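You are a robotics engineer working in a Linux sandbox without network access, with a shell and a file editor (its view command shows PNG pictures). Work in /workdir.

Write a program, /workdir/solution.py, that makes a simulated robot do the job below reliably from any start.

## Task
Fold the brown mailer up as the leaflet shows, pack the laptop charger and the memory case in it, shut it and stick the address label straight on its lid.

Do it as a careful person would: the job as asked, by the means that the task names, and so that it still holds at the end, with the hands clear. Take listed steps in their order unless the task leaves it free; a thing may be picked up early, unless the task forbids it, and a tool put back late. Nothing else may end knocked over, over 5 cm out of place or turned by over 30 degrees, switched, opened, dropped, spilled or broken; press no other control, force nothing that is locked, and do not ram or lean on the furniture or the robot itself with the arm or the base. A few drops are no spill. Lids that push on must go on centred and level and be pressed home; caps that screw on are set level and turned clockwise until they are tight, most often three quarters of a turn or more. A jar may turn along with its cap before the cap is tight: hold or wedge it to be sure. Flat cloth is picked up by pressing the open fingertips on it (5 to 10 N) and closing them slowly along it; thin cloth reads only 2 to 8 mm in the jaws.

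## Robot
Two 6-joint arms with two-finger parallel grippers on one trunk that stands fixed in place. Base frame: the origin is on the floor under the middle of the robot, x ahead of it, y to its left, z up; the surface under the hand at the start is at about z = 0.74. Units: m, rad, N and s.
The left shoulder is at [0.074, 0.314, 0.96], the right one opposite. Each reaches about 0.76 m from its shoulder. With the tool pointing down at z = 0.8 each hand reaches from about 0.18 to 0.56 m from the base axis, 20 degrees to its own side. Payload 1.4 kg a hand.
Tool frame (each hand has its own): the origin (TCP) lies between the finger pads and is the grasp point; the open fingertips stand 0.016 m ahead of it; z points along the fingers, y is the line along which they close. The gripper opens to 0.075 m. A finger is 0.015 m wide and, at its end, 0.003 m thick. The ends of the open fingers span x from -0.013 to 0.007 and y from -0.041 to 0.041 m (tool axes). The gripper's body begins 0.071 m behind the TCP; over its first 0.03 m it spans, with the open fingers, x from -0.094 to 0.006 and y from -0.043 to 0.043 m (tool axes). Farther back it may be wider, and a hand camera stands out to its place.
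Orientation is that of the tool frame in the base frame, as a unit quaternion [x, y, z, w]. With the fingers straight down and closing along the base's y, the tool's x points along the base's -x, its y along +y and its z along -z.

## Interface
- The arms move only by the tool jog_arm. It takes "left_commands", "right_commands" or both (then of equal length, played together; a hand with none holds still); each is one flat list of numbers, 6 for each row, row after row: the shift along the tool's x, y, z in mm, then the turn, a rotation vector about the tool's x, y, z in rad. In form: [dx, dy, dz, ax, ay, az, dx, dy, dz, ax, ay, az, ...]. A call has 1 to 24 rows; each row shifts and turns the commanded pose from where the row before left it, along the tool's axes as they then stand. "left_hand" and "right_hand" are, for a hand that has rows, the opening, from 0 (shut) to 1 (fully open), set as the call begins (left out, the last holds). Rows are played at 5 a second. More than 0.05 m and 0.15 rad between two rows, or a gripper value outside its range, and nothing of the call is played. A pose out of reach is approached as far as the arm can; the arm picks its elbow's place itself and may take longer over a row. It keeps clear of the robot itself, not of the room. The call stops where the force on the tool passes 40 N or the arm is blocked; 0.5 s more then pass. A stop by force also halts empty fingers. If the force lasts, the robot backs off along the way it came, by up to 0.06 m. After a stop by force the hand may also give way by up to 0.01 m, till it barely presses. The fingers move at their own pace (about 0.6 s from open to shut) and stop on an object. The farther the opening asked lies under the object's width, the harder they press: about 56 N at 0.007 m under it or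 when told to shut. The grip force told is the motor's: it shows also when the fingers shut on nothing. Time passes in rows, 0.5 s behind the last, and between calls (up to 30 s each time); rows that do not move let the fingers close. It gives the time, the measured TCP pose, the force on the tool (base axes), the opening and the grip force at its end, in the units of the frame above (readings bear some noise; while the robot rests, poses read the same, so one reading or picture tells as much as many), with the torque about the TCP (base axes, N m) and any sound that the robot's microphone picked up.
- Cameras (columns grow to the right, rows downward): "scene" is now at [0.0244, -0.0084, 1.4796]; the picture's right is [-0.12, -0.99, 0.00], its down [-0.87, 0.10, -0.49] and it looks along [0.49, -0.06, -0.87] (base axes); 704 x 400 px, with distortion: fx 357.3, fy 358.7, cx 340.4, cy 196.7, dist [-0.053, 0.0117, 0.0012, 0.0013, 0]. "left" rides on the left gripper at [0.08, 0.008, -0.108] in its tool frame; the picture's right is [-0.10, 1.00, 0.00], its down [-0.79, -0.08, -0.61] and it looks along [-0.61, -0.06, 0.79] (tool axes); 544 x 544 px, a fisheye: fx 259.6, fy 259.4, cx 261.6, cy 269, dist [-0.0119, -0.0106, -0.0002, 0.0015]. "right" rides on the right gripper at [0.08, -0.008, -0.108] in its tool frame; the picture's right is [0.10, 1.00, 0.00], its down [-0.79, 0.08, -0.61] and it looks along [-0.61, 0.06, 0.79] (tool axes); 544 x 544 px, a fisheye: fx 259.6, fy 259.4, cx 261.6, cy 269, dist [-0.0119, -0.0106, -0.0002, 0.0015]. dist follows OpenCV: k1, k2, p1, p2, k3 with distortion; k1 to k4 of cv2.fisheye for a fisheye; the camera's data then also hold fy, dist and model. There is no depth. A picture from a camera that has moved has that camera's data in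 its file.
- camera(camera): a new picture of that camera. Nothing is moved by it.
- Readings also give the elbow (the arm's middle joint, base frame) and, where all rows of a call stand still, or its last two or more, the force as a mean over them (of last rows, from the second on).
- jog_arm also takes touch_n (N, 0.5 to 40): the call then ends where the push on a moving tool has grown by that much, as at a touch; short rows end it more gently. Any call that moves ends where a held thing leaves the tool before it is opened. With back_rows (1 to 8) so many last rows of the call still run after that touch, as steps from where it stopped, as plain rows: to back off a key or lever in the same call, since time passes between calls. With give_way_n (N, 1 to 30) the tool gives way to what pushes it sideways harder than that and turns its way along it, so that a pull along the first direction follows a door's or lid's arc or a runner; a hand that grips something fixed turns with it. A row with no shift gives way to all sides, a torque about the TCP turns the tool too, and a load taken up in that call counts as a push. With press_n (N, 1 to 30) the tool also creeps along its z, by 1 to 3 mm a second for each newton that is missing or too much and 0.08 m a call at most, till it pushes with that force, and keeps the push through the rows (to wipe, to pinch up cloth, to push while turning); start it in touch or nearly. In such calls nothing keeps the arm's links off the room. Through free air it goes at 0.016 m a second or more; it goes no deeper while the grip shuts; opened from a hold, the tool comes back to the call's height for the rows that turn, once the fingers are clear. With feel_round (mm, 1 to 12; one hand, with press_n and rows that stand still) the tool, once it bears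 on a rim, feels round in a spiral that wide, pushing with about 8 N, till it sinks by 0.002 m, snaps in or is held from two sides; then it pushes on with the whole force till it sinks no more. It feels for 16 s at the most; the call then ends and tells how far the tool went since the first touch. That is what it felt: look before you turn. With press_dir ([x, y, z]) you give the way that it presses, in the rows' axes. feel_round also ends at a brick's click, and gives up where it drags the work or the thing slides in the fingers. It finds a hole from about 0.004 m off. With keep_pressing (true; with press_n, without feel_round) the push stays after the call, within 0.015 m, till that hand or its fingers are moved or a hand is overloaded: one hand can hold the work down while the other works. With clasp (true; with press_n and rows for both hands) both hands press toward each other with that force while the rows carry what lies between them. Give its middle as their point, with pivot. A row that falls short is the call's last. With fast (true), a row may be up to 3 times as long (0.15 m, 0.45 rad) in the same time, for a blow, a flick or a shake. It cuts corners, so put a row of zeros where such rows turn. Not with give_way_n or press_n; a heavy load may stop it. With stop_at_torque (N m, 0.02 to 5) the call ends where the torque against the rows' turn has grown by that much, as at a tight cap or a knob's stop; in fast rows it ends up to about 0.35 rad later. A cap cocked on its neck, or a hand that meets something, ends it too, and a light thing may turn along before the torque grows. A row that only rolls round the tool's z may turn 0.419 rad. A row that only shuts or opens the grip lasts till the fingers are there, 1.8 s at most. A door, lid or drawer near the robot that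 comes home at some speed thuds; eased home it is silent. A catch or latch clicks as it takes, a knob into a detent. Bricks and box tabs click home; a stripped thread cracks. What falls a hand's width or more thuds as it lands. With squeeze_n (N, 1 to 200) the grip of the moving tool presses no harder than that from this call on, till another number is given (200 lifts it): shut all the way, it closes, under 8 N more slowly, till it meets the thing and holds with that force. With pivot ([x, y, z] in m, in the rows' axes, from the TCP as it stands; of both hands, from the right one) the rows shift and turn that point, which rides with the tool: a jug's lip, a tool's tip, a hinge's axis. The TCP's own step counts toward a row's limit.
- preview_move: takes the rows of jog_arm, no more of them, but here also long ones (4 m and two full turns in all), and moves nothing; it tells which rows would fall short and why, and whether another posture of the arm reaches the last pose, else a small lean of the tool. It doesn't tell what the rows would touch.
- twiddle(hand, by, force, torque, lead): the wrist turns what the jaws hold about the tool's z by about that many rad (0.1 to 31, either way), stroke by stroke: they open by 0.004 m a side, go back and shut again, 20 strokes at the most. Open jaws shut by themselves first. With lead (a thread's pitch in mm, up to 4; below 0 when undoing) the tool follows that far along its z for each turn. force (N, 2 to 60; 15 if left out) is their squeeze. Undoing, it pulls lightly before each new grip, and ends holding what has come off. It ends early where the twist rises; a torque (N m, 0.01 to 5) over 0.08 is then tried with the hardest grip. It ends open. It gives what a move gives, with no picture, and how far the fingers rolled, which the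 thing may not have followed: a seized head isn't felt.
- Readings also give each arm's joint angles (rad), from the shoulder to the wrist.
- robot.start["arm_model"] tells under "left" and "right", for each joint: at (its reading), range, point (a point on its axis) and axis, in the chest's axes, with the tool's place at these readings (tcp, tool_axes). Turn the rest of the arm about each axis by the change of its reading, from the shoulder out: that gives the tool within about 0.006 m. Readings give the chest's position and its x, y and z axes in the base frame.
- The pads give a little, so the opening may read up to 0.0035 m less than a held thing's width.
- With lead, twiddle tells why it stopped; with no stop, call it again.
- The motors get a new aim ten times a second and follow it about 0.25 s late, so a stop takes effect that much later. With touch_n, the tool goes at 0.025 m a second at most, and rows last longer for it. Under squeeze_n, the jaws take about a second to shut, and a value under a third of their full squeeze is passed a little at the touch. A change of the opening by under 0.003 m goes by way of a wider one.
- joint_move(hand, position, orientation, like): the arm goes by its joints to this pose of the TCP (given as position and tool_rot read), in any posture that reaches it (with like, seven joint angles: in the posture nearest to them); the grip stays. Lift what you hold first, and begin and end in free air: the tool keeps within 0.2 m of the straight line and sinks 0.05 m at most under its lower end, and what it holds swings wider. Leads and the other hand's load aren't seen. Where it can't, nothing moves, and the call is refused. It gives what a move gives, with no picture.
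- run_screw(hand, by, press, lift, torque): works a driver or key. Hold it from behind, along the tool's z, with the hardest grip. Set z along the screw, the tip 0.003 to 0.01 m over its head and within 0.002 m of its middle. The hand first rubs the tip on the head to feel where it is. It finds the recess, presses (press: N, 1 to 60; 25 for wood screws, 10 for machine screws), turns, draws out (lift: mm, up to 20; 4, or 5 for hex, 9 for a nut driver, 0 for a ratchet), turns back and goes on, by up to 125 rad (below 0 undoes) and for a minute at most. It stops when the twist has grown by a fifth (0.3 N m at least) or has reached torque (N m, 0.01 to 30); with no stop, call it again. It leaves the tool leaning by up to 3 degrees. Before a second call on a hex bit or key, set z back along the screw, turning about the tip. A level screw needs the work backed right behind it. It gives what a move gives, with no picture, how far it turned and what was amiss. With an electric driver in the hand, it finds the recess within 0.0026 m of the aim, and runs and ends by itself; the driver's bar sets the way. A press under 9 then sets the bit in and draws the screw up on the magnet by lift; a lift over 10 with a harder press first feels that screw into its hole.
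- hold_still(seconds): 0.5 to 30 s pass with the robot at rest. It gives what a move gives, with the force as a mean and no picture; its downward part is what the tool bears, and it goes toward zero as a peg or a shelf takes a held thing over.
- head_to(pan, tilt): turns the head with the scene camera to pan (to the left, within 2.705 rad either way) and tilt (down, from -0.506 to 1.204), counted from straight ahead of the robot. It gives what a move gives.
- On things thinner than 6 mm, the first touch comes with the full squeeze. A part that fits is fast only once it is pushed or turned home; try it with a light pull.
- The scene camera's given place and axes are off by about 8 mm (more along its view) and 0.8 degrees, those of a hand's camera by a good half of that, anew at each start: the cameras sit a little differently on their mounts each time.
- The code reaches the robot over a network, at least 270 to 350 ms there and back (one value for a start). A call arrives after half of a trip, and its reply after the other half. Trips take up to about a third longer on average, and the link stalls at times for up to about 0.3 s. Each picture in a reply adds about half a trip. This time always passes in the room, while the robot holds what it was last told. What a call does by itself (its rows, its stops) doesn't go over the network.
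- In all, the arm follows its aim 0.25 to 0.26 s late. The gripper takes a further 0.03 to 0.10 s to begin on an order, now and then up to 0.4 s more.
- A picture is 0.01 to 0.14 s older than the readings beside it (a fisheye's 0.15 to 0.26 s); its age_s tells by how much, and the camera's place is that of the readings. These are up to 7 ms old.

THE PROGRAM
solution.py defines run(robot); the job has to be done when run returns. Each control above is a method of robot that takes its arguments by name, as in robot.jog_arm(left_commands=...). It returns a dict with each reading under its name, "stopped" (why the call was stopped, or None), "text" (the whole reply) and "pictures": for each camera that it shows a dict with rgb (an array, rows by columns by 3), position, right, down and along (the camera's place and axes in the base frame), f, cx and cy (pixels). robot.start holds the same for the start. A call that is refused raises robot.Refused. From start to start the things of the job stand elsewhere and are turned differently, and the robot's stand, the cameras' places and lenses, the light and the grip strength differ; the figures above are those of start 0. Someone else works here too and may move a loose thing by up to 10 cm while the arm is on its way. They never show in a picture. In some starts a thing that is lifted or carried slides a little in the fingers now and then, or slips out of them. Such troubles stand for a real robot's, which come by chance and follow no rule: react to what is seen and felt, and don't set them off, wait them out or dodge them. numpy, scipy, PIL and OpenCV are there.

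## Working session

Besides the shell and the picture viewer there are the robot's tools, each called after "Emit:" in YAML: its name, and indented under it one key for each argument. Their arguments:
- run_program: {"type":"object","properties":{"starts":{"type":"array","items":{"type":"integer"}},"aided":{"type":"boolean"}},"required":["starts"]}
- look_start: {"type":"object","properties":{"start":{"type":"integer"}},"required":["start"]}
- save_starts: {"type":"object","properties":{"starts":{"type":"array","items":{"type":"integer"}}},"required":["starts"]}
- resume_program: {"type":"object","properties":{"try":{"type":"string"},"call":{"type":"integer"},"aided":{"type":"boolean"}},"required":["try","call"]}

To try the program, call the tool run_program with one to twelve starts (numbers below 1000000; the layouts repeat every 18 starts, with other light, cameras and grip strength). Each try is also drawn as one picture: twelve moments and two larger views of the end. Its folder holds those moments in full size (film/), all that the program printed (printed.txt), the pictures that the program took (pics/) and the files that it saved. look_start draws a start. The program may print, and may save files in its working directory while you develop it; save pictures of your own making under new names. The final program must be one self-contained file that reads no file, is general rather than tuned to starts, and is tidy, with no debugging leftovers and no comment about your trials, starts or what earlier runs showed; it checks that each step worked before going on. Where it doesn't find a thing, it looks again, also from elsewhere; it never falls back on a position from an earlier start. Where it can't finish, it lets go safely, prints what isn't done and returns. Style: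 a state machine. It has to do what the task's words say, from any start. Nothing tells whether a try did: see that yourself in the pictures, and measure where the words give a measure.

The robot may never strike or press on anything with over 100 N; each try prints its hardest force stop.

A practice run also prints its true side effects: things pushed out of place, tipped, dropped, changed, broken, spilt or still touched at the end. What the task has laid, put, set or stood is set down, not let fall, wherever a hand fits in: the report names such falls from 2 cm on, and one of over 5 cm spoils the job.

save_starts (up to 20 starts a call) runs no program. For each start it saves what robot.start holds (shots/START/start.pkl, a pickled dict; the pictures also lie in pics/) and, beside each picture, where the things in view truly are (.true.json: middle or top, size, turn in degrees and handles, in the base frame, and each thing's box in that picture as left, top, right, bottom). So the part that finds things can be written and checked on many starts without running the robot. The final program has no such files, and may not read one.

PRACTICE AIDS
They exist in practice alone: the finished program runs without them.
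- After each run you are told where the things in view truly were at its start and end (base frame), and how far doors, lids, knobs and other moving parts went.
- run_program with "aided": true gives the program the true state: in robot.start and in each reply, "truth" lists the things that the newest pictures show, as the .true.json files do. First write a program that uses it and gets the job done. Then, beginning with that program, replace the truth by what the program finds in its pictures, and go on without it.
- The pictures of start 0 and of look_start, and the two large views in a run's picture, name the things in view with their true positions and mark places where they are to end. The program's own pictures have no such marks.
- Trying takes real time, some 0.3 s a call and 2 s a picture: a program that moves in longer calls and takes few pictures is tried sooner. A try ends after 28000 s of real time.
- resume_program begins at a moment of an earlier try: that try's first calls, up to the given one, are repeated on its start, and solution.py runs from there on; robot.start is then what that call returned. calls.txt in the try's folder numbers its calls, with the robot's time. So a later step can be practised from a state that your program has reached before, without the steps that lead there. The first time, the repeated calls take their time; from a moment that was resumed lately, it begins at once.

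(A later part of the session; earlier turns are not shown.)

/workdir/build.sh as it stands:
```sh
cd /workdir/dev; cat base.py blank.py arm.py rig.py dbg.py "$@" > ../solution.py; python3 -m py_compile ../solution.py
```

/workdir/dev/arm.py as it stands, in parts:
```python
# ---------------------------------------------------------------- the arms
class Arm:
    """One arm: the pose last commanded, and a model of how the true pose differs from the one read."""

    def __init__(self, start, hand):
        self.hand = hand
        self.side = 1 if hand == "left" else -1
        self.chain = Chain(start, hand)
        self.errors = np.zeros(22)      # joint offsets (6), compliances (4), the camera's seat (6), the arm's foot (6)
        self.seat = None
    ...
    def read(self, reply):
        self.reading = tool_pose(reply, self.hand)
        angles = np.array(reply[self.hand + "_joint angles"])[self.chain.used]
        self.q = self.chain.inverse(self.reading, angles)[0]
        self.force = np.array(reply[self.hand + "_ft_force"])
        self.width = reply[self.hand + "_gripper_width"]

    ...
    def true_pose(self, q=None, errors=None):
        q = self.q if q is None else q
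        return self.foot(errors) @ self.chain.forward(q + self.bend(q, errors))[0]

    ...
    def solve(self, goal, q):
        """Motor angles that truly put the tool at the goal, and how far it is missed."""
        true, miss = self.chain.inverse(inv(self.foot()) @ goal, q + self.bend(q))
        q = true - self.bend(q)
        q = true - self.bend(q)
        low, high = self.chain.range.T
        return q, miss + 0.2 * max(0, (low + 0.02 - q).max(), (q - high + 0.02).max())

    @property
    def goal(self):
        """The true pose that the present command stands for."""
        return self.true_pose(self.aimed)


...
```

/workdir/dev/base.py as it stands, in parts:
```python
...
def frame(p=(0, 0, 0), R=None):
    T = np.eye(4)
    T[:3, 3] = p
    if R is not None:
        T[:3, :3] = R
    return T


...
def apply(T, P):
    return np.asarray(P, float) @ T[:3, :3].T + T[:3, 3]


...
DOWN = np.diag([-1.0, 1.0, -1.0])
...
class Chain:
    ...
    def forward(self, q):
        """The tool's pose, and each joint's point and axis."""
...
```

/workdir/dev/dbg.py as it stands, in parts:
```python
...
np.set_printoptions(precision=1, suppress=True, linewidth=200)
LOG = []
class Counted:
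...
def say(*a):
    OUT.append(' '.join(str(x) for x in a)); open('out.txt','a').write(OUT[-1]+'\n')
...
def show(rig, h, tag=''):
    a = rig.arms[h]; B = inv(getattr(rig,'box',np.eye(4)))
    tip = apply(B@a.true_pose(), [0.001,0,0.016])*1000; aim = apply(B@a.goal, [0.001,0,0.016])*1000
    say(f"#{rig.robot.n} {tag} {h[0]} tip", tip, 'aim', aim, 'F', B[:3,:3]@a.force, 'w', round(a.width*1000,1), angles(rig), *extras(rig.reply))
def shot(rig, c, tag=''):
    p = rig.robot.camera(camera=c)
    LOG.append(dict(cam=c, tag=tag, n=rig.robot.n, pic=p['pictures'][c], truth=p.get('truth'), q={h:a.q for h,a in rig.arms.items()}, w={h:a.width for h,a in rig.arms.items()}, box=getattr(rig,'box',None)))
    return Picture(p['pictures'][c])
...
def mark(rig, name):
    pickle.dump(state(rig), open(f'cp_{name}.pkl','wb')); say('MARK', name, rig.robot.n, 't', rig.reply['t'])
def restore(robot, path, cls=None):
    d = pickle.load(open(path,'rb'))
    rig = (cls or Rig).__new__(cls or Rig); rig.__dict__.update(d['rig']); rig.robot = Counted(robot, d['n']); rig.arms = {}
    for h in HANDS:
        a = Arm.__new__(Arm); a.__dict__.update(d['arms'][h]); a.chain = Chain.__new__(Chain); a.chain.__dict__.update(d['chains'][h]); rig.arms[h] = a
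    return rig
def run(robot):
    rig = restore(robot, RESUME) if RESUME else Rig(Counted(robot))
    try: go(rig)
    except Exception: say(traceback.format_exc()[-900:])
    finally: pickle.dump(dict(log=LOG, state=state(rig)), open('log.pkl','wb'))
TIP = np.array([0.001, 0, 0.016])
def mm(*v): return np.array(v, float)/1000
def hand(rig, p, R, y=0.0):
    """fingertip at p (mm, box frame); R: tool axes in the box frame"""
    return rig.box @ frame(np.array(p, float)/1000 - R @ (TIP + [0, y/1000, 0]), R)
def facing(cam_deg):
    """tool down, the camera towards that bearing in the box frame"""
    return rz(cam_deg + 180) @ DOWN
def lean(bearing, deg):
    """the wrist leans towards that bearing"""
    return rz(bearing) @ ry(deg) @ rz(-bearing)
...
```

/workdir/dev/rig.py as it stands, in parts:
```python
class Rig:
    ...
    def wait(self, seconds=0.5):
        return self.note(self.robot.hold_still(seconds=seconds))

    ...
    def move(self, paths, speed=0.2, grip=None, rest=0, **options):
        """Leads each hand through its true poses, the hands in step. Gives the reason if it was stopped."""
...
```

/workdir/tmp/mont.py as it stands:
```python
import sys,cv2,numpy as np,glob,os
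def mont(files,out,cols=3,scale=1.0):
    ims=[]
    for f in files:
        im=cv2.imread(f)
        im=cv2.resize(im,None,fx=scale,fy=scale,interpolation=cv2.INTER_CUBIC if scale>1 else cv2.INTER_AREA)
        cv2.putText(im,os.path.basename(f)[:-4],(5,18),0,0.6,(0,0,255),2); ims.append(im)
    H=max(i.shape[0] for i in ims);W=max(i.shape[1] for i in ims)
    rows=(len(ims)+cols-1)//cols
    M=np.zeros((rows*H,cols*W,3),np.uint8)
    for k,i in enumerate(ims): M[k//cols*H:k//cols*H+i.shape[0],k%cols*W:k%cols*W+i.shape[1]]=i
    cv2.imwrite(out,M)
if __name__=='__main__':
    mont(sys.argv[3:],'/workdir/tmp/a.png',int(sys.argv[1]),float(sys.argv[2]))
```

View /workdir/tmp/a.png

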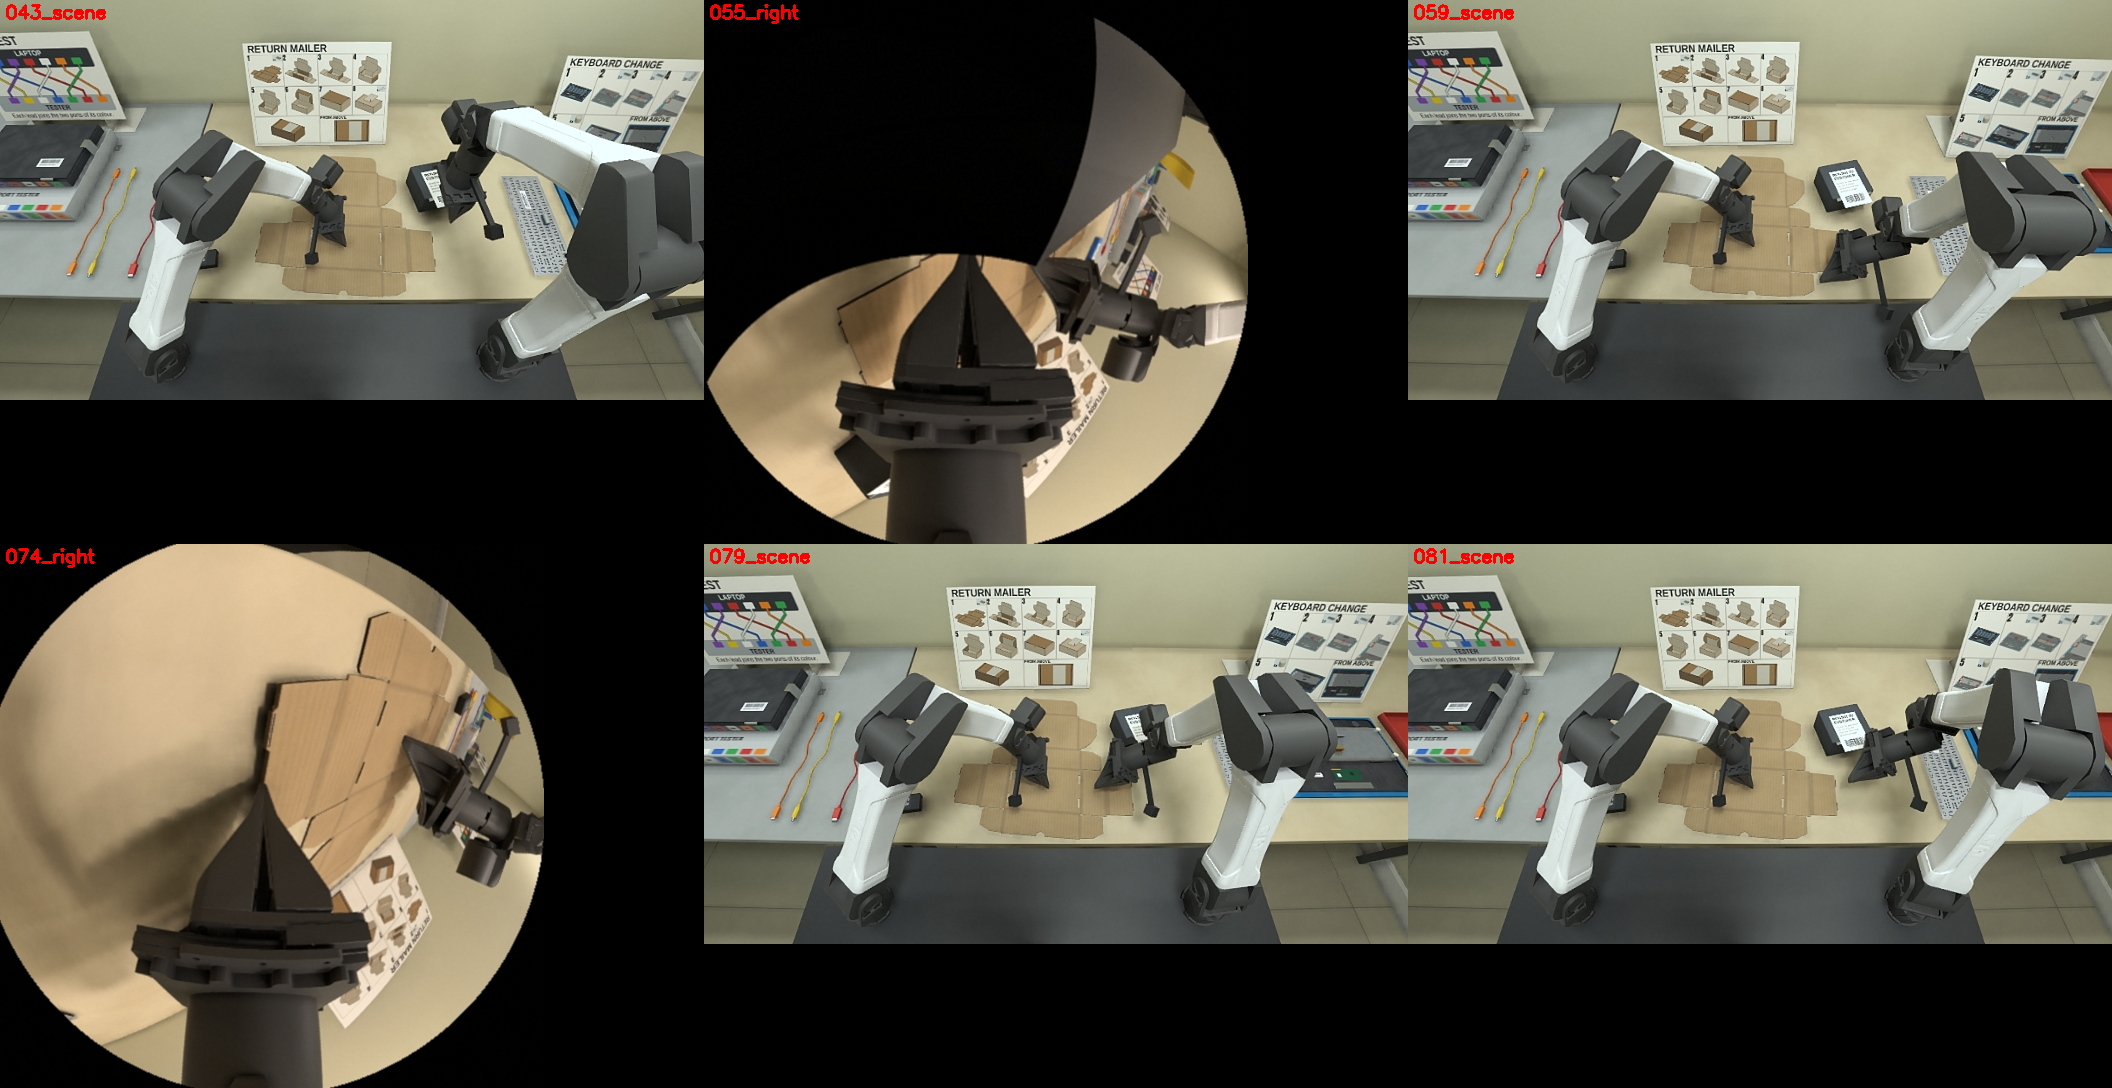

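```bash
cd /workdir; cat > tmp/t7.py <<'E'
import sys,pickle,json,time
exec(''.join(open(f'dev/{f}.py').read() for f in('base','blank','arm','rig','dbg')))
class R: start={};Refused=None
rig=restore(R,'runs/006_start16/cp_hold.pkl')
for h,T,F,d in [('left',hand(rig,(6,4.5,3),lean(180,25)@facing(-90)),rig.box[:3,:3]@[5.2,3.8,-12.1],rig.box[:3,:3]@[-6.1,-4.5,-28.1]),
  ('right',frame([.33,-.03,.76],DOWN),[2.3,4.7,-19.5],[-.2,-2.7,-39.6]),
  ('right',hand(rig,(231,11,2),lean(0,45)@facing(-90)),rig.box[:3,:3]@[-14,.9,-7.7],rig.box[:3,:3]@[-18.8,-11.3,-2.1]),
  ('right',hand(rig,(220,6,19),lean(0,45)@facing(-90)),rig.box[:3,:3]@[-17.1,3.4,-.7],rig.box[:3,:3]@[-39.7,-6,15.7])]:
    a=rig.arms[h];q,_=a.solve(T,a.q);P,pts,ax=a.chain.forward(q)
    J=np.cross(ax,apply(P,TIP)-pts).T
    print(h,np.array(d))
    for kp in([80,80,80,10,10,10],[80,80,80,40,10,10],[80,80,80,40,20,10],[80,80,80,40,40,40]): print('   ',kp,J@np.diag(1/np.array(kp))@J.T@F*1000)
a=rig.arms['left'];r=rig.reply;P,pts,ax=a.chain.forward(a.q)
J=np.c_[np.cross(ax,P[:3,3]-pts),ax]
np.set_printoptions(precision=3)
print(J@np.r_[r['left_ft_force'],r['left_wrist_torque']],a.q-a.aimed)
E
python3 tmp/t7.py
```

```text
left [ -4.1   6.4 -28.1]
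    [80, 80, 80, 10, 10, 10] [ 24.2  -5.6 -22.8]
    [80, 80, 80, 40, 10, 10] [  5.3   9.  -23.9]
    [80, 80, 80, 40, 20, 10] [  1.    4.5 -20.7]
    [80, 80, 80, 40, 40, 40] [ -1.1   2.2 -19.1]
right [ -0.2  -2.7 -39.6]
    [80, 80, 80, 10, 10, 10] [ 23.   17.  -37.4]
    [80, 80, 80, 40, 10, 10] [ -5.5  -7.9 -31.7]
    [80, 80, 80, 40, 20, 10] [ -7.4  -5.7 -31.2]
    [80, 80, 80, 40, 40, 40] [ -8.4  -5.3 -30.9]
right [-10.1  19.4  -2.1]
    [80, 80, 80, 10, 10, 10] [-1.1 26.9  1.6]
    [80, 80, 80, 40, 10, 10] [-5.8 28.1  3.9]
    [80, 80, 80, 40, 20, 10] [-8.9 22.1 -1.6]
    [80, 80, 80, 40, 40, 40] [-10.6  18.7  -4.9]
right [-3.6 40.  15.7]
    [80, 80, 80, 10, 10, 10] [12.7 44.3 27.7]
    [80, 80, 80, 40, 10, 10] [11.2 44.7 28.4]
    [80, 80, 80, 40, 20, 10] [ 4.4 30.3 14.8]
    [80, 80, 80, 40, 40, 40] [ 0.8 21.9  6.7]
[-0.404 -3.584 -0.155  1.16  -0.793  0.006] [-0.013 -0.055 -0.01   0.04  -0.049  0.002]
```

```bash
cd /workdir; python3 - <<'E'
s=open('dev/arm.py').read()
s=s.replace("""    @property
    def goal""","""    def pushing(self, pose, force):
        \"\"\"The pose to aim at so that the soft arm rests at the given one while its tip pushes with that force.\"\"\"
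        q = self.solve(pose, self.aimed)[0]
        T, points, axes = self.chain.forward(q)
        return self.true_pose(q + np.cross(axes, apply(T, TIP) - points) @ force / STIFFNESS)

    @property
    def goal""")
s=s.replace("class Arm:","TIP = np.array([0.001, 0, 0.016])\nSTIFFNESS = np.array([70, 65, 65, 30, 16, 12.0])\n\n\nclass Arm:")
open('dev/arm.py','w').write(s)
s=open('dev/dbg.py').read()
s=s.replace("TIP = np.array([0.001, 0, 0.016])\n","")
s=s.replace("    say(f\"#{rig","    DEFL.append((h, a.q, a.aimed, a.force, rig.reply[h+'_wrist_torque']))\n    say(f\"#{rig")
s=s.replace("LOG = []","LOG = []; DEFL = []").replace("dict(log=LOG,","dict(log=LOG, defl=DEFL,")
s+='''def push(rig, h, p, R, F=(0,0,0), y=0.0):
    return rig.arms[h].pushing(hand(rig, p, R, y), rig.box[:3,:3] @ np.array(F, float))
'''
open('dev/dbg.py','w').write(s)
E
cat > dev/exp3.py <<'E'
RESUME = '/workdir/runs/006_start16/cp_cal.pkl'
def go(rig):
    L, R = 'left', 'right'
    RR = lean(0, 25) @ facing(-90)
    rig.move({R: [hand(rig, (0,0,60), RR), hand(rig, (0,0,6), RR), push(rig, R, (0,0,3), RR, (0,0,-15))]}); show(rig, R, 'hold')
    shot(rig, 'scene'); mark(rig, 'hold')
    RL = lean(180, 40) @ facing(-90)
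    rig.move({L: [hand(rig, (-240,0,60), RL), hand(rig, (-240,0,6), RL)]})
    rig.move({L: [push(rig, L, (-240,0,1), RL, (0,0,-3)), push(rig, L, (-231,0,1), RL, (6,0,-3))]}, speed=0.05); show(rig, L)
    def arc(deg, r=66, c=-164.7, f=5, t=0.5):
        a = np.radians(deg); d = np.array([-np.cos(a),0,np.sin(a)]); n = np.array([np.sin(a),0,np.cos(a)])
        return push(rig, L, np.array([c,0,1.4]) + r*d, RL, -f*d + t*n)
    for d in (0,5,10,20,30,40,50):
        rig.move({L: [arc(d)]}, speed=0.05); show(rig, L, f'arc{d}')
    shot(rig, L)
    rig.move({L: [arc(50, 80, f=0, t=0)]}, speed=0.05); show(rig, L, 'off')
    rig.wait(3); show(rig, L, 'later')
    rig.move({L: [hand(rig, (-245,0,5), RL), hand(rig, (-215,0,5), RL)]}, speed=0.1); show(rig, L, 'under')
    for x, z in [(-190,20),(-170,35),(-150,45),(-130,50),(-110,50),(-90,50)]:
        rig.move({L: [hand(rig, (x,0,z), RL)]}, speed=0.05); show(rig, L, 'wall')
    shot(rig, 'scene'); shot(rig, L)
    rig.move({L: [hand(rig, (-230,0,50), RL)]}, speed=0.1); show(rig, L, 'off')
    rig.wait(3); show(rig, L, 'later')
    rig.wait(10); show(rig, L, 'later')
    shot(rig, 'scene'); show(rig, L, 'off')
E
sh build.sh exp3.py
```

```text
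(no output)
```

Emit:
resume_program:
  try: "006_start16"
  call: 33
  aided: true

```text
start 16: the program ran to its end; ended at 105 s after 27 calls; force stops 0; side effects: return box is still touched; picture: runs/007_start16/film.png
truly, at the start (base frame, m): brown mailer middle [0.334, -0.023, 0.741], turned -93.0 degrees; laptop charger middle [0.292, 0.352, 0.751], turned -82.0 degrees; brown mailer inside top [0.338, -0.023, 0.743], turned -93.0 degrees; memory case middle [0.493, 0.331, 0.748], turned -21.0 degrees; address label middle [0.476, -0.287, 0.815], turned -76.0 degrees; new keyboard middle [0.41, -0.565, 0.751], turned 0.0 degrees; retaining cap middle [0.431, -0.696, 0.767], turned -90.0 degrees; brown mailer left inner wall middle [0.345, 0.176, 0.741], turned to 0.0 degrees (shut 90.0, open 0.0); brown mailer left front ear middle [0.249, 0.104, 0.741], turned to -0.0 degrees (shut 90.0, open 0.0); brown mailer left wall top middle [0.343, 0.142, 0.741], turned to 0.0 degrees (shut 90.0, open 0.0); brown mailer left outer wall middle [0.341, 0.107, 0.741], turned to 0.0 degrees (shut 90.0, open 0.0); label feeder middle [0.501, -0.281, 0.777], turned -76.0 degrees; steel bracket middle [0.475, -0.707, 0.765], turned -90.0 degrees; retaining cap middle [0.519, -0.696, 0.767], turned -90.0 degrees; brown mailer right inner wall middle [0.323, -0.222, 0.741], turned to 0.0 degrees (shut 90.0, open 0.0); brown mailer left back ear middle [0.432, 0.094, 0.741], turned to 0.0 degrees (shut 90.0, open 0.0)
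truly, at the end (base frame, m): brown mailer middle [0.334, -0.022, 0.741], turned -93.0 degrees; laptop charger middle [0.292, 0.352, 0.751], turned -82.0 degrees; brown mailer inside top [0.338, -0.023, 0.743], turned -93.0 degrees; memory case middle [0.493, 0.331, 0.748], turned -21.0 degrees; address label middle [0.476, -0.287, 0.815], turned -76.0 degrees; brown mailer left inner wall middle [0.345, 0.176, 0.742], turned to 0.0 degrees (shut 90.0, open 0.0); brown mailer front wall middle [0.241, -0.017, 0.742], turned to 0.0 degrees (shut 90.0, open 0.0); brown mailer left wall top middle [0.343, 0.142, 0.742], turned to -0.0 degrees (shut 90.0, open 0.0); brown mailer back wall middle [0.427, -0.027, 0.741], turned to 0.0 degrees (shut 90.0, open 0.0); brown mailer right outer wall middle [0.327, -0.152, 0.741], turned to 0.0 degrees (shut 90.0, open 0.0); brown mailer left outer wall middle [0.341, 0.107, 0.741], turned to 0.0 degrees (shut 90.0, open 0.0); brown mailer right front ear middle [0.236, -0.14, 0.742], turned to 0.0 degrees (shut 90.0, open 0.0); brown mailer right back ear middle [0.419, -0.15, 0.742], turned to 0.0 degrees (shut 90.0, open 0.0); brown mailer right wall top middle [0.325, -0.187, 0.742], turned to -0.0 degrees (shut 90.0, open 0.0); brown mailer left back ear middle [0.432, 0.095, 0.741], turned to 0.0 degrees (shut 90.0, open 0.0); brown mailer left front ear middle [0.249, 0.105, 0.742], turned to 0.0 degrees (shut 90.0, open 0.0)
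truly, parts that move: brown mailer left inner wall turns from 90 (shut) to 0 (open) degrees: 0 at the start, 0 to 0 on the way, 0 at the end; brown mailer left front ear turns from 90 (shut) to 0 (open) degrees: -0 at the start, -0 to -0 on the way, 0 at the end; brown mailer left wall top turns from 90 (shut) to 0 (open) degrees: 0 at the start, 0 to 0 on the way, -0 at the end; brown mailer left outer wall turns from 90 (shut) to 0 (open) degrees: 0 at the start, 0 to 0.1 on the way, 0 at the end; brown mailer right inner wall turns from 90 (shut) to 0 (open) degrees: 0 at the start, 0 to 0 on the way, 0 at the end; brown mailer left back ear turns from 90 (shut) to 0 (open) degrees: 0 at the start, 0 to 0 on the way, 0 at the end; brown mailer right wall top turns from 90 (shut) to 0 (open) degrees: 0 at the start, 0 to 0 on the way, -0 at the end; brown mailer right outer wall turns from 90 (shut) to 0 (open) degrees: 0 at the start, 0 to 0 on the way, 0 at the end
```

```bash
cd /workdir; cat runs/007*/out.txt; tail -1 runs/007*/calls.txt
```

```text
#34 hold r tip [ 5.9 -2.4  1.8] aim [ 35.7 -24.5 -40. ] F [ 5.2 -1.2 21.7] w 0.0  |334,-23,741,-93,0
MARK hold 35 t 58.3
#37  l tip [-229.1   -2.9    1.3] aim [-217.8   -6.6    0.4] F [-4.5 -3.9  4.8] w 0.0  |334,-23,741,-93,0
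#38 arc0 l tip [-229.3   -2.3    1.9] aim [-216.9   -2.6    7.6] F [-3.8 -1.2 -0.4] w 0.0  |334,-23,741,-93,0
#39 arc5 l tip [-220.8   -3.3    7.5] aim [-217.    -3.    12.4] F [-0.5  1.  -1.9] w 0.0  |334,-23,741,-93,0
#40 arc10 l tip [-219.5   -3.6   13.6] aim [-216.7   -3.4   17.1] F [-0.4  1.5 -1.4] w 0.0  |334,-23,741,-93,0
#41 arc20 l tip [-216.    -4.3   24.9] aim [-214.9   -4.    26.1] F [-0.7  1.2 -1.6] w 0.0  |334,-23,741,-93,0
#42 arc30 l tip [-211.8   -4.9   33.3] aim [-211.7   -4.5   34.4] F [-1.1  1.4 -2.2] w 0.0  |334,-23,741,-93,0
#43 arc40 l tip [-207.4   -5.4   39.5] aim [-207.1   -4.9   41.6] F [-1.   1.3 -1.5] w 0.0  |334,-23,741,-93,0
#44 arc50 l tip [-201.    -5.6   45.5] aim [-201.3   -5.2   47.5] F [-0.8  0.7 -3. ] w 0.0  |334,-23,741,-93,0
#46 off l tip [-214.5   -1.6   61.6] aim [-216.1   -0.    62.7] F [ 0.1 -0.6 -0.2] w 0.0  |334,-23,741,-93,0
#47 later l tip [-214.5   -1.5   61.6] aim [-216.1   -0.    62.7] F [0.6 0.7 0.6] w 0.0  |334,-23,741,-93,0
#48 under l tip [-217.5   -0.3    4.2] aim [-215.   -0.    5.] F [-0.4 -1.6  1.6] w 0.0  |334,-23,741,-93,0
#49 wall l tip [-190.4   -1.1   17.8] aim [-190.   -0.   20.] F [-0.4  1.7 -1.6] w 0.0  |334,-23,741,-93,0
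#50 wall l tip [-172.    -1.2   32. ] aim [-170.   -0.   35.] F [-0.4  1.5 -0.7] w 0.0  |334,-23,741,-93,0
#51 wall l tip [-149.8   -2.3   43.1] aim [-150.   -0.   45.] F [-0.5 -0.5 -0.4] w 0.0  |334,-23,741,-93,0
#52 wall l tip [-129.5   -3.3   47.3] aim [-130.   -0.   50.] F [-0.6  0.6 -0.5] w 0.0  |334,-23,741,-93,0
#53 wall l tip [-110.    -0.8   49.7] aim [-110.   -0.   50.] F [-0.6 -0.1  0.4] w 0.0  |334,-23,741,-93,0
#54 wall l tip [-90.8  -1.5  49.5] aim [-90.  -0.  50.] F [-0.8 -0.8  0.3] w 0.0  |334,-23,741,-93,0
#57 off l tip [-228.8    0.6   50. ] aim [-230.    0.   50.] F [ 1.2 -2.3 -0.5] w 0.0  |334,-23,741,-93,0
#58 later l tip [-228.6    0.7   49.8] aim [-230.    0.   50.] F [ 0.9 -0.9  0.6] w 0.0  |334,-22,741,-93,0
#59 later l tip [-228.6    0.9   49.8] aim [-230.    0.   50.] F [-0.1 -1.3  0. ] w 0.0  |334,-22,741,-93,0
#60 off l tip [-228.6    0.9   49.8] aim [-230.    0.   50.] F [-0.1 -1.3  0. ] w 0.0  |334,-22,741,-93,0
60 105.1 s camera
```

```bash
cd /workdir; cat > tmp/kp.py <<'E'
import sys,pickle,glob
exec(''.join(open(f'dev/{f}.py').read() for f in('base','blank','arm','rig','dbg')))
class R: start={};Refused=None
rig=restore(R,'runs/006_start16/cp_hold.pkl')
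X=[];Y=[]
for f in glob.glob('runs/*/log.pkl'):
    for h,q,aim,F,M in pickle.load(open(f,'rb')).get('defl',[]):
        P,pts,ax=rig.arms[h].chain.forward(q)
        J=np.c_[np.cross(ax,P[:3,3]-pts),ax]
        if abs(q-aim).max()>0: X.append(q-aim);Y.append(J@np.r_[F,M])
X=np.array(X);Y=np.array(Y)
np.set_printoptions(precision=3)
for j in range(6):
    k=np.argsort(-abs(X[:,j]))[:6]
    print(j,(X[k,j]@Y[k,j])/(X[k,j]@X[k,j]),X[k,j],Y[k,j])
E
python3 tmp/kp.py
cat > dev/exp3.py <<'E'
RESUME = '/workdir/runs/007_start16/cp_hold.pkl'
def go(rig):
    L, R = 'left', 'right'
    for w, ln, fx, fz in [(0,5,7,-5),(0,15,7,-5),(40,12,7,-5),(40,25,7,-5),(40,40,7,-5),(40,30,10,-15)]:
        RL = lean(180, ln) @ facing(-90); y = w/2 + (1.5 if w else 0)
        rig.move({L: [hand(rig, (-240,0,25), RL, y), hand(rig, (-238,0,6), RL, y)]}, grip={L: w/1000})
        rig.move({L: [push(rig, L, (-236,0,1), RL, (0,0,fz), y), push(rig, L, (-231,0,1), RL, (fx,0,fz), y)]}, speed=0.05); show(rig, L, f'w{w} lean{ln}')
        def arc(deg, r=66, c=-164.7, f=fx, t=0.5):
            a = np.radians(deg); d = np.array([-np.cos(a),0,np.sin(a)]); n = np.array([np.sin(a),0,np.cos(a)])
            return push(rig, L, np.array([c,0,1.4]) + r*d, RL, -f*d + t*n, y)
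        rig.move({L: [arc(0), arc(6)]}, speed=0.05); show(rig, L, f'  arc')
        rig.move({L: [arc(15)]}, speed=0.05); show(rig, L, f'  arc')
        rig.move({L: [hand(rig, (-245,0,20), RL, y)]}, speed=0.05); show(rig, L, f'  off')
E
sh build.sh exp3.py
```

```text
0 50.423366057975564 [-0.023 -0.02  -0.008 -0.007 -0.005  0.005] [-1.073 -1.031 -1.035 -0.279  0.022  0.045]
1 78.22733315848227 [-0.085  0.012 -0.011  0.009  0.008  0.008] [-6.99  -0.083 -0.648  0.244  0.079  0.162]
2 56.91601978874311 [-0.036  0.008  0.008 -0.005  0.005  0.005] [-2.568 -0.421  0.266  0.88   0.017 -0.091]
3 37.62794623256227 [-0.013 -0.011  0.011  0.008 -0.007 -0.006] [-0.429 -0.397  0.951  0.197  0.421 -0.377]
4 14.134250565369909 [-0.085  0.042  0.026  0.02   0.011 -0.009] [-1.289  0.533  0.195  0.284  0.195 -0.007]
5 7.24693559412943 [-0.017  0.016 -0.014 -0.013  0.01  -0.009] [-0.153  0.134 -0.06  -0.055  0.041 -0.117]
```

Emit:
resume_program:
  try: "007_start16"
  call: 35
  aided: true

```text
start 16: the program ran to its end; ended at 105 s after 30 calls; force stops 0; side effects: return box is still touched; picture: runs/008_start16/film.png
truly, at the start (base frame, m): brown mailer middle [0.334, -0.023, 0.741], turned -93.0 degrees; laptop charger middle [0.292, 0.352, 0.751], turned -82.0 degrees; brown mailer inside top [0.338, -0.023, 0.743], turned -93.0 degrees; memory case middle [0.493, 0.331, 0.748], turned -21.0 degrees; address label middle [0.476, -0.287, 0.815], turned -76.0 degrees; new keyboard middle [0.41, -0.565, 0.751], turned 0.0 degrees; retaining cap middle [0.431, -0.696, 0.767], turned -90.0 degrees; brown mailer left inner wall middle [0.345, 0.176, 0.741], turned to 0.0 degrees (shut 90.0, open 0.0); brown mailer left front ear middle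 [0.249, 0.104, 0.741], turned to -0.0 degrees (shut 90.0, open 0.0); brown mailer left wall top middle [0.343, 0.142, 0.741], turned to 0.0 degrees (shut 90.0, open 0.0); brown mailer left outer wall middle [0.341, 0.107, 0.741], turned to 0.0 degrees (shut 90.0, open 0.0); label feeder middle [0.501, -0.281, 0.777], turned -76.0 degrees; steel bracket middle [0.475, -0.707, 0.765], turned -90.0 degrees; retaining cap middle [0.519, -0.696, 0.767], turned -90.0 degrees; brown mailer right inner wall middle [0.323, -0.222, 0.741], turned to 0.0 degrees (shut 90.0, open 0.0); brown mailer left back ear middle [0.432, 0.094, 0.741], turned to 0.0 degrees (shut 90.0, open 0.0)
truly, at the end (base frame, m): brown mailer middle [0.334, -0.023, 0.741], turned -93.0 degrees; laptop charger middle [0.292, 0.352, 0.751], turned -82.0 degrees; brown mailer inside top [0.338, -0.023, 0.743], turned -93.0 degrees; memory case middle [0.493, 0.331, 0.748], turned -21.0 degrees; address label middle [0.476, -0.287, 0.815], turned -76.0 degrees; brown mailer left inner wall middle [0.345, 0.176, 0.742], turned to 0.8 degrees (shut 90.0, open 0.0); brown mailer left wall top middle [0.343, 0.142, 0.742], turned to 0.7 degrees (shut 90.0, open 0.0); brown mailer front wall middle [0.241, -0.017, 0.742], turned to 0.0 degrees (shut 90.0, open 0.0); brown mailer back wall middle [0.427, -0.028, 0.741], turned to 0.0 degrees (shut 90.0, open 0.0); brown mailer left outer wall middle [0.341, 0.107, 0.741], turned to 0.0 degrees (shut 90.0, open 0.0); brown mailer right outer wall middle [0.327, -0.152, 0.741], turned to 0.0 degrees (shut 90.0, open 0.0); brown mailer right front ear middle [0.236, -0.14, 0.742], turned to 0.0 degrees (shut 90.0, open 0.0); brown mailer right back ear middle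 [0.419, -0.15, 0.741], turned to 0.0 degrees (shut 90.0, open 0.0); brown mailer left back ear middle [0.432, 0.095, 0.742], turned to 0.0 degrees (shut 90.0, open 0.0); brown mailer left front ear middle [0.249, 0.105, 0.742], turned to 0.0 degrees (shut 90.0, open 0.0); brown mailer right wall top middle [0.325, -0.187, 0.742], turned to -0.0 degrees (shut 90.0, open 0.0)
truly, parts that move: brown mailer left inner wall turns from 90 (shut) to 0 (open) degrees: 0 at the start, 0 to 4.6 on the way, 0.8 at the end; brown mailer left front ear turns from 90 (shut) to 0 (open) degrees: -0 at the start, -0 to -0 on the way, 0 at the end; brown mailer left wall top turns from 90 (shut) to 0 (open) degrees: 0 at the start, 0 to 5.1 on the way, 0.7 at the end; brown mailer left outer wall turns from 90 (shut) to 0 (open) degrees: 0 at the start, 0 to 8.1 on the way, 0 at the end; brown mailer right inner wall turns from 90 (shut) to 0 (open) degrees: 0 at the start, 0 to 0 on the way, 0 at the end; brown mailer left back ear turns from 90 (shut) to 0 (open) degrees: 0 at the start, 0 to 0 on the way, 0 at the end; brown mailer right wall top turns from 90 (shut) to 0 (open) degrees: 0 at the start, 0 to 0 on the way, -0 at the end; brown mailer right outer wall turns from 90 (shut) to 0 (open) degrees: 0 at the start, 0 to 0 on the way, 0 at the end
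```

```bash
cd /workdir; cat runs/008*/out.txt; python3 tmp/kp.py
```

```text
#37 w0 lean5 l tip [-229.1   -3.8    0.1] aim [-208.2   -4.2   -2.8] F [-5.1 -4.3  5.8] w 0.0  |334,-23,741,-93,0
#38   arc l tip [-229.    -3.3    6.5] aim [-205.3    1.2   12.5] F [-4.6 -0.5 -0.1] w 0.0 lo=2 |334,-23,741,-93,0
#39   arc l tip [-228.    -3.5   15.4] aim [-204.3   -0.2   20.7] F [-5.  -0.7 -1.4] w 0.0 li=3 lo=3 lt=4 |334,-23,741,-93,0
#40   off l tip [-243.8   -2.3   18.4] aim [-245.    0.   20.] F [ 0.2  5.3 -1.5] w 0.0  |334,-23,741,-93,0
#42 w0 lean15 l tip [-229.2   -3.     0.8] aim [-210.9   -6.3   -2. ] F [-4.8  1.7  2.2] w 0.0  |334,-23,741,-93,0
#43   arc l tip [-228.9   -2.4    6. ] aim [-207.    -0.8   13.7] F [-5.6  0.4 -1.9] w 0.0 lo=2 |334,-23,741,-93,0
#44   arc l tip [-228.2   -2.8   14.6] aim [-206.2   -2.1   21.8] F [-4.8  0.4 -0.6] w 0.0 li=3 lo=3 lt=3 |334,-23,741,-93,0
#45   off l tip [-244.4   -1.3   18.9] aim [-245.    0.   20.] F [ 0.3  2.2 -1.3] w 0.0  |334,-23,741,-93,0
#47 w40 lean12 l tip [-207.3   -2.     4.6] aim [-189.2   -5.1    2.7] F [-6.7 -0.3  5.3] w 40.5  |334,-23,741,-93,0
#48   arc l tip [-207.2   -1.9   10.6] aim [-185.1    0.4   18.7] F [-5.  -0.2 -1.4] w 40.5 lo=2 |334,-23,741,-93,0
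#49   arc l tip [-206.2   -2.3   19.6] aim [-184.4   -1.    26.7] F [-5.1  0.5 -0.7] w 40.5 li=3 lo=4 lt=3 |334,-23,741,-93,0
#50   off l tip [-223.6   -0.7   21.7] aim [-224.     0.    24.5] F [-0.4 -0.2 -0.7] w 40.1  |334,-23,741,-93,0
#52 w40 lean25 l tip [-208.9   -3.5   10.2] aim [-194.5   -7.5    7.4] F [-6.9  1.8  4.8] w 40.1  |334,-23,741,-93,0
#53   arc l tip [-208.4   -3.2   14.9] aim [-189.5   -2.2   24.3] F [-5.  -0.  -1.7] w 40.5 lo=2 |334,-23,741,-93,0
#54   arc l tip [-208.1   -3.8   22. ] aim [-188.9   -3.3   32.1] F [-4.6  1.9 -1.5] w 40.5 li=3 lo=4 lt=3 |334,-23,741,-93,0
#55   off l tip [-225.1   -0.7   27.8] aim [-225.5    0.    29.1] F [ 0.8  2.3 -1.6] w 40.1  |334,-23,741,-93,0
#57 w40 lean40 l tip [-210.4   -2.8   15. ] aim [-201.2   -8.9   10.9] F [-5.7 -1.   4.6] w 40.1  |334,-23,741,-93,0
#58   arc l tip [-202.8   -3.6   22.7] aim [-195.8   -4.3   29.2] F [-2.6  1.7 -1.7] w 40.1 li=3 lo=6 lt=3 |334,-23,741,-93,0
#59   arc l tip [-200.5   -3.6   31.9] aim [-195.3   -5.1   36.7] F [-2.2  0.1 -1. ] w 40.1 li=5 lo=8 lt=5 |334,-23,741,-93,0
#60   off l tip [-226.7    0.3   33.6] aim [-228.5    0.    33.8] F [ 0.2 -0.8 -0.6] w 40.1  |334,-23,741,-93,0
#62 w40 lean30 l tip [-219.6   -4.6   11.1] aim [-197.8  -20.8   -8.2] F [-11.7   2.6  16.8] w 40.1  |334,-23,741,-93,0
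#63   arc l tip [-209.1   -4.3   14.3] aim [-183.2   -4.8   28.9] F [-7.4  0.4 -1.3] w 40.5  |334,-23,741,-93,0
#64   arc l tip [-202.5   -4.9   24.2] aim [-183.4   -6.3   35.5] F [-4.3  0.9 -1.9] w 40.5 li=4 lo=6 lt=5 |334,-23,741,-93,0
#65   off l tip [-224.2   -1.3   29.2] aim [-226.4    0.    30.8] F [-0.   0.4 -1.5] w 40.1  |334,-23,741,-93,0
0 69.92262276456302 [-0.048 -0.028 -0.026 -0.025 -0.025 -0.025] [-3.639 -2.152 -1.488 -1.244 -1.433 -2.157]
1 83.17341115743068 [-0.085 -0.061 -0.02  -0.017 -0.016 -0.015] [-6.99  -5.381 -1.665 -1.319 -0.947 -1.162]
2 71.50178819446637 [-0.036 -0.032 -0.016  0.011  0.008  0.008] [-2.568 -3.146 -0.2    0.608 -0.421  0.266]
3 9.41356683060495 [0.067 0.029 0.024 0.024 0.023 0.022] [ 0.161  1.489  0.303 -0.249  0.395  0.271]
4 11.591113054877411 [ 0.109  0.085 -0.085  0.085  0.082  0.082] [ 1.299  0.861 -1.289  0.831  0.951  0.87 ]
5 10.56295033888091 [-0.026 -0.025 -0.024 -0.022 -0.022 -0.022] [-0.237 -0.308 -0.222 -0.133 -0.254 -0.349]
```

```bash
cd /workdir; sed -i 's/STIFFNESS = np.array(.*/STIFFNESS = np.array([80, 80, 80, 30, 11.5, 10.0])/' dev/arm.py
cat > dev/exp3.py <<'E'
RESUME = '/workdir/runs/007_start16/cp_hold.pkl'
def go(rig):
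    L, R = 'left', 'right'
    w = 60; y = w/2 + 1.5
    def arc(deg, r, c, yy, ln=None, F=(0,0,0)):
        a = np.radians(deg); d = np.array([-np.cos(a),0,np.sin(a)]); n = np.array([np.sin(a),0,np.cos(a)])
        ln = np.clip(90-deg, -35, 42) if ln is None else ln
        p = np.array([c,yy,1.4]) + r*d - 3*n; p[2] = max(p[2], 1)
        return push(rig, L, p, lean(180, ln) @ facing(-90), F, y)
    def under(x, yy):
        RL = lean(180, 42) @ facing(-90)
        rig.move({L: [hand(rig, (x-10,yy,25), RL, y), hand(rig, (x-8,yy,6), RL, y)]}, grip={L: w/1000})
        rig.move({L: [push(rig, L, (x-6,yy,1), RL, (0,0,-3), y), push(rig, L, (x-1,yy,1), RL, (7,0,-3), y)]}, speed=0.05); show(rig, L, 'edge')
        rig.move({L: [push(rig, L, (x+4,yy,3), RL, (5,0,0), y), push(rig, L, (x+12,yy,6), RL, (3,0,0), y)]}, speed=0.05); show(rig, L, 'under')
    under(-153, 88)
    cur = 10
    for top in (30, 60, 90, 115):
        rig.move({L: [arc(d, 40, -95, 88) for d in np.linspace(cur, top, 6)]}, speed=0.1, rest=2); show(rig, L, f'ear{top}')
        if top==90: shot(rig, L); shot(rig, 'scene')
        cur = max(top-70, 3)
        rig.move({L: [arc(d, 40, -95, 88) for d in np.linspace(top, cur, 6)]}, speed=0.1); show(rig, L, f'  back')
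    rig.wait(5); show(rig, L, 'later')
    rig.move({L: [arc(45, 90, -95, 88)]})
    shot(rig, 'scene'); show(rig, L, 'off')
    under(-230, 0)
    RL = lean(180, 42) @ facing(-90)
    for x, z in [(-190,15),(-160,20),(-140,30),(-120,40),(-105,42)]:
        rig.move({L: [hand(rig, (x,0,z), RL, y)]}, speed=0.08, grip={L:0.075}); show(rig, L, 'wall')
    shot(rig, 'scene'); shot(rig, L); show(rig, L, 'wall')
    rig.move({L: [hand(rig, (-230,0,30), RL, y)]}, speed=0.1); show(rig, L, 'off')
    rig.wait(10); show(rig, L, 'later')
    shot(rig, 'scene'); show(rig, L, 'off')
E
sh build.sh exp3.py
```

```text
(no output)
```

Emit:
resume_program:
  try: "007_start16"
  call: 35
  aided: true

```text
start 16: the program ran to its end; ended at 86 s after 12 calls; force stops 0; side effects: return box is still touched; picture: runs/009_start16/film.png
truly, at the start (base frame, m): brown mailer middle [0.334, -0.023, 0.741], turned -93.0 degrees; laptop charger middle [0.292, 0.352, 0.751], turned -82.0 degrees; brown mailer inside top [0.338, -0.023, 0.743], turned -93.0 degrees; memory case middle [0.493, 0.331, 0.748], turned -21.0 degrees; address label middle [0.476, -0.287, 0.815], turned -76.0 degrees; new keyboard middle [0.41, -0.565, 0.751], turned 0.0 degrees; retaining cap middle [0.431, -0.696, 0.767], turned -90.0 degrees; brown mailer left inner wall middle [0.345, 0.176, 0.741], turned to 0.0 degrees (shut 90.0, open 0.0); brown mailer left front ear middle [0.249, 0.104, 0.741], turned to -0.0 degrees (shut 90.0, open 0.0); brown mailer left wall top middle [0.343, 0.142, 0.741], turned to 0.0 degrees (shut 90.0, open 0.0); brown mailer left outer wall middle [0.341, 0.107, 0.741], turned to 0.0 degrees (shut 90.0, open 0.0); label feeder middle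 [0.501, -0.281, 0.777], turned -76.0 degrees; steel bracket middle [0.475, -0.707, 0.765], turned -90.0 degrees; retaining cap middle [0.519, -0.696, 0.767], turned -90.0 degrees; brown mailer right inner wall middle [0.323, -0.222, 0.741], turned to 0.0 degrees (shut 90.0, open 0.0); brown mailer left back ear middle [0.432, 0.094, 0.741], turned to 0.0 degrees (shut 90.0, open 0.0)
truly, at the end (base frame, m): brown mailer middle [0.334, -0.023, 0.741], turned -93.0 degrees; laptop charger middle [0.292, 0.352, 0.751], turned -82.0 degrees; brown mailer inside top [0.338, -0.023, 0.743], turned -93.0 degrees; memory case middle [0.493, 0.331, 0.748], turned -21.0 degrees; address label middle [0.476, -0.287, 0.815], turned -76.0 degrees; brown mailer back wall middle [0.427, -0.028, 0.741], turned to 0.0 degrees (shut 90.0, open 0.0); brown mailer lid middle [0.518, -0.033, 0.742], turned to -0.0 degrees (shut 90.0, open 0.0); brown mailer front wall middle [0.241, -0.017, 0.741], turned to 0.0 degrees (shut 90.0, open 0.0); brown mailer left back ear middle [0.432, 0.095, 0.741], turned to 0.0 degrees (shut 90.0, open 0.0); brown mailer left lid wing middle [0.525, 0.078, 0.742], turned to -0.0 degrees (shut 90.0, open 0.0); brown mailer right outer wall middle [0.327, -0.152, 0.741], turned to 0.0 degrees (shut 90.0, open 0.0); brown mailer left outer wall middle [0.341, 0.107, 0.741], turned to 0.0 degrees (shut 90.0, open 0.0); brown mailer right front ear middle [0.236, -0.14, 0.742], turned to 0.0 degrees (shut 90.0, open 0.0); brown mailer right back ear middle [0.419, -0.15, 0.741], turned to 0.0 degrees (shut 90.0, open 0.0); brown mailer right wall top middle [0.325, -0.187, 0.742], turned to -0.0 degrees (shut 90.0, open 0.0); brown mailer tuck flap middle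 [0.606, -0.038, 0.742], turned to 0.0 degrees (shut 90.0, open 0.0)
truly, parts that move: brown mailer left inner wall turns from 90 (shut) to 0 (open) degrees: 0 at the start, 0 to 0 on the way, -0 at the end; brown mailer left front ear turns from 90 (shut) to 0 (open) degrees: -0 at the start, -0 to -0 on the way, 0 at the end; brown mailer left wall top turns from 90 (shut) to 0 (open) degrees: 0 at the start, 0 to 0 on the way, -0 at the end; brown mailer left outer wall turns from 90 (shut) to 0 (open) degrees: 0 at the start, 0 to 0 on the way, 0 at the end; brown mailer right inner wall turns from 90 (shut) to 0 (open) degrees: 0 at the start, 0 to 0 on the way, 0 at the end; brown mailer left back ear turns from 90 (shut) to 0 (open) degrees: 0 at the start, 0 to 0.9 on the way, 0 at the end; brown mailer right wall top turns from 90 (shut) to 0 (open) degrees: 0 at the start, 0 to 0 on the way, -0 at the end; brown mailer right outer wall turns from 90 (shut) to 0 (open) degrees: 0 at the start, 0 to 0 on the way, 0 at the end
```

```bash
cd /workdir; cat runs/009*/out.txt; cd runs/009*/pics; python3 /workdir/tmp/mont.py 3 1 $(ls *.png | tail -6)
```

```text
#37 edge l tip [-127.6   84.9   23.3] aim [-111.3   79.    23.4] F [-5.7  5.2  1.4] w 60.5  |334,-23,741,-93,0
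#38 under l tip [-126.8   87.2   22.1] aim [-107.2   85.4   32.6] F [-5.4 -4.7  2.4] w 60.5  |334,-23,741,-93,0
#39 ear30 l tip [-110.    85.    34.5] aim [-107.7   88.    39.9] F [ 0.2  0.8 -1.3] w 60.2  |334,-23,741,-93,0
#40   back l tip [-111.8   88.4   24.9] aim [-111.7   88.    22.1] F [-0.7 -1.7  0.8] w 60.2  |334,-23,741,-93,0
#41 ear60 l tip [-90.8  85.7  47.6] aim [-90.3  88.   50.3] F [ 0.2 -0.3 -0.6] w 60.2  |334,-23,741,-93,0
#42   back l tip [-111.8   87.9   25.3] aim [-111.7   88.    22.1] F [ 0.5 -1.3  2.1] w 60.2  |334,-23,741,-93,0
#43 ear90 l tip [-65.7  87.4  43. ] aim [-66.5  88.   41.4] F [-1.2 -1.6  0.1] w 60.2  |334,-23,741,-93,0
#46   back l tip [-110.8   88.5   33.7] aim [-110.2   88.    33.3] F [ 0.3 -0.6  0.8] w 60.2  |334,-23,741,-93,0
#47 ear115 l tip [-42.4 114.9  14.3] aim [-39.3 105.4  10.7] F [4.2 8.4 0.5] w 60.2  |334,-23,741,-93,0 the left wrist leant on something, up to 9 N
Traceback (most recent call last):
  File "solution.py", line 528, in run
    try: go(rig)
         ~~^^^^^
  File "solution.py", line 584, in go
    rig.move({L: [arc(d, 40, -95, 88) for d in np.linspace(top, cur, 6)]}, speed=0.1); show(rig, L, f'  back')
    ~~~~~~~~^^^^^^^^^^^^^^^^^^^^^^^^^^^^^^^^^^^^^^^^^^^^^^^^^^^^^^^^^^^^^^^^^^^^^^^^^
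  File "solution.py", line 439, in move
    raise Trouble(f"the {h} hand cannot reach {np.round(p[k + 1][:3, 3], 3)}")
<run_path>.Trouble: the left hand cannot reach [0.4 0.  0.8]
```

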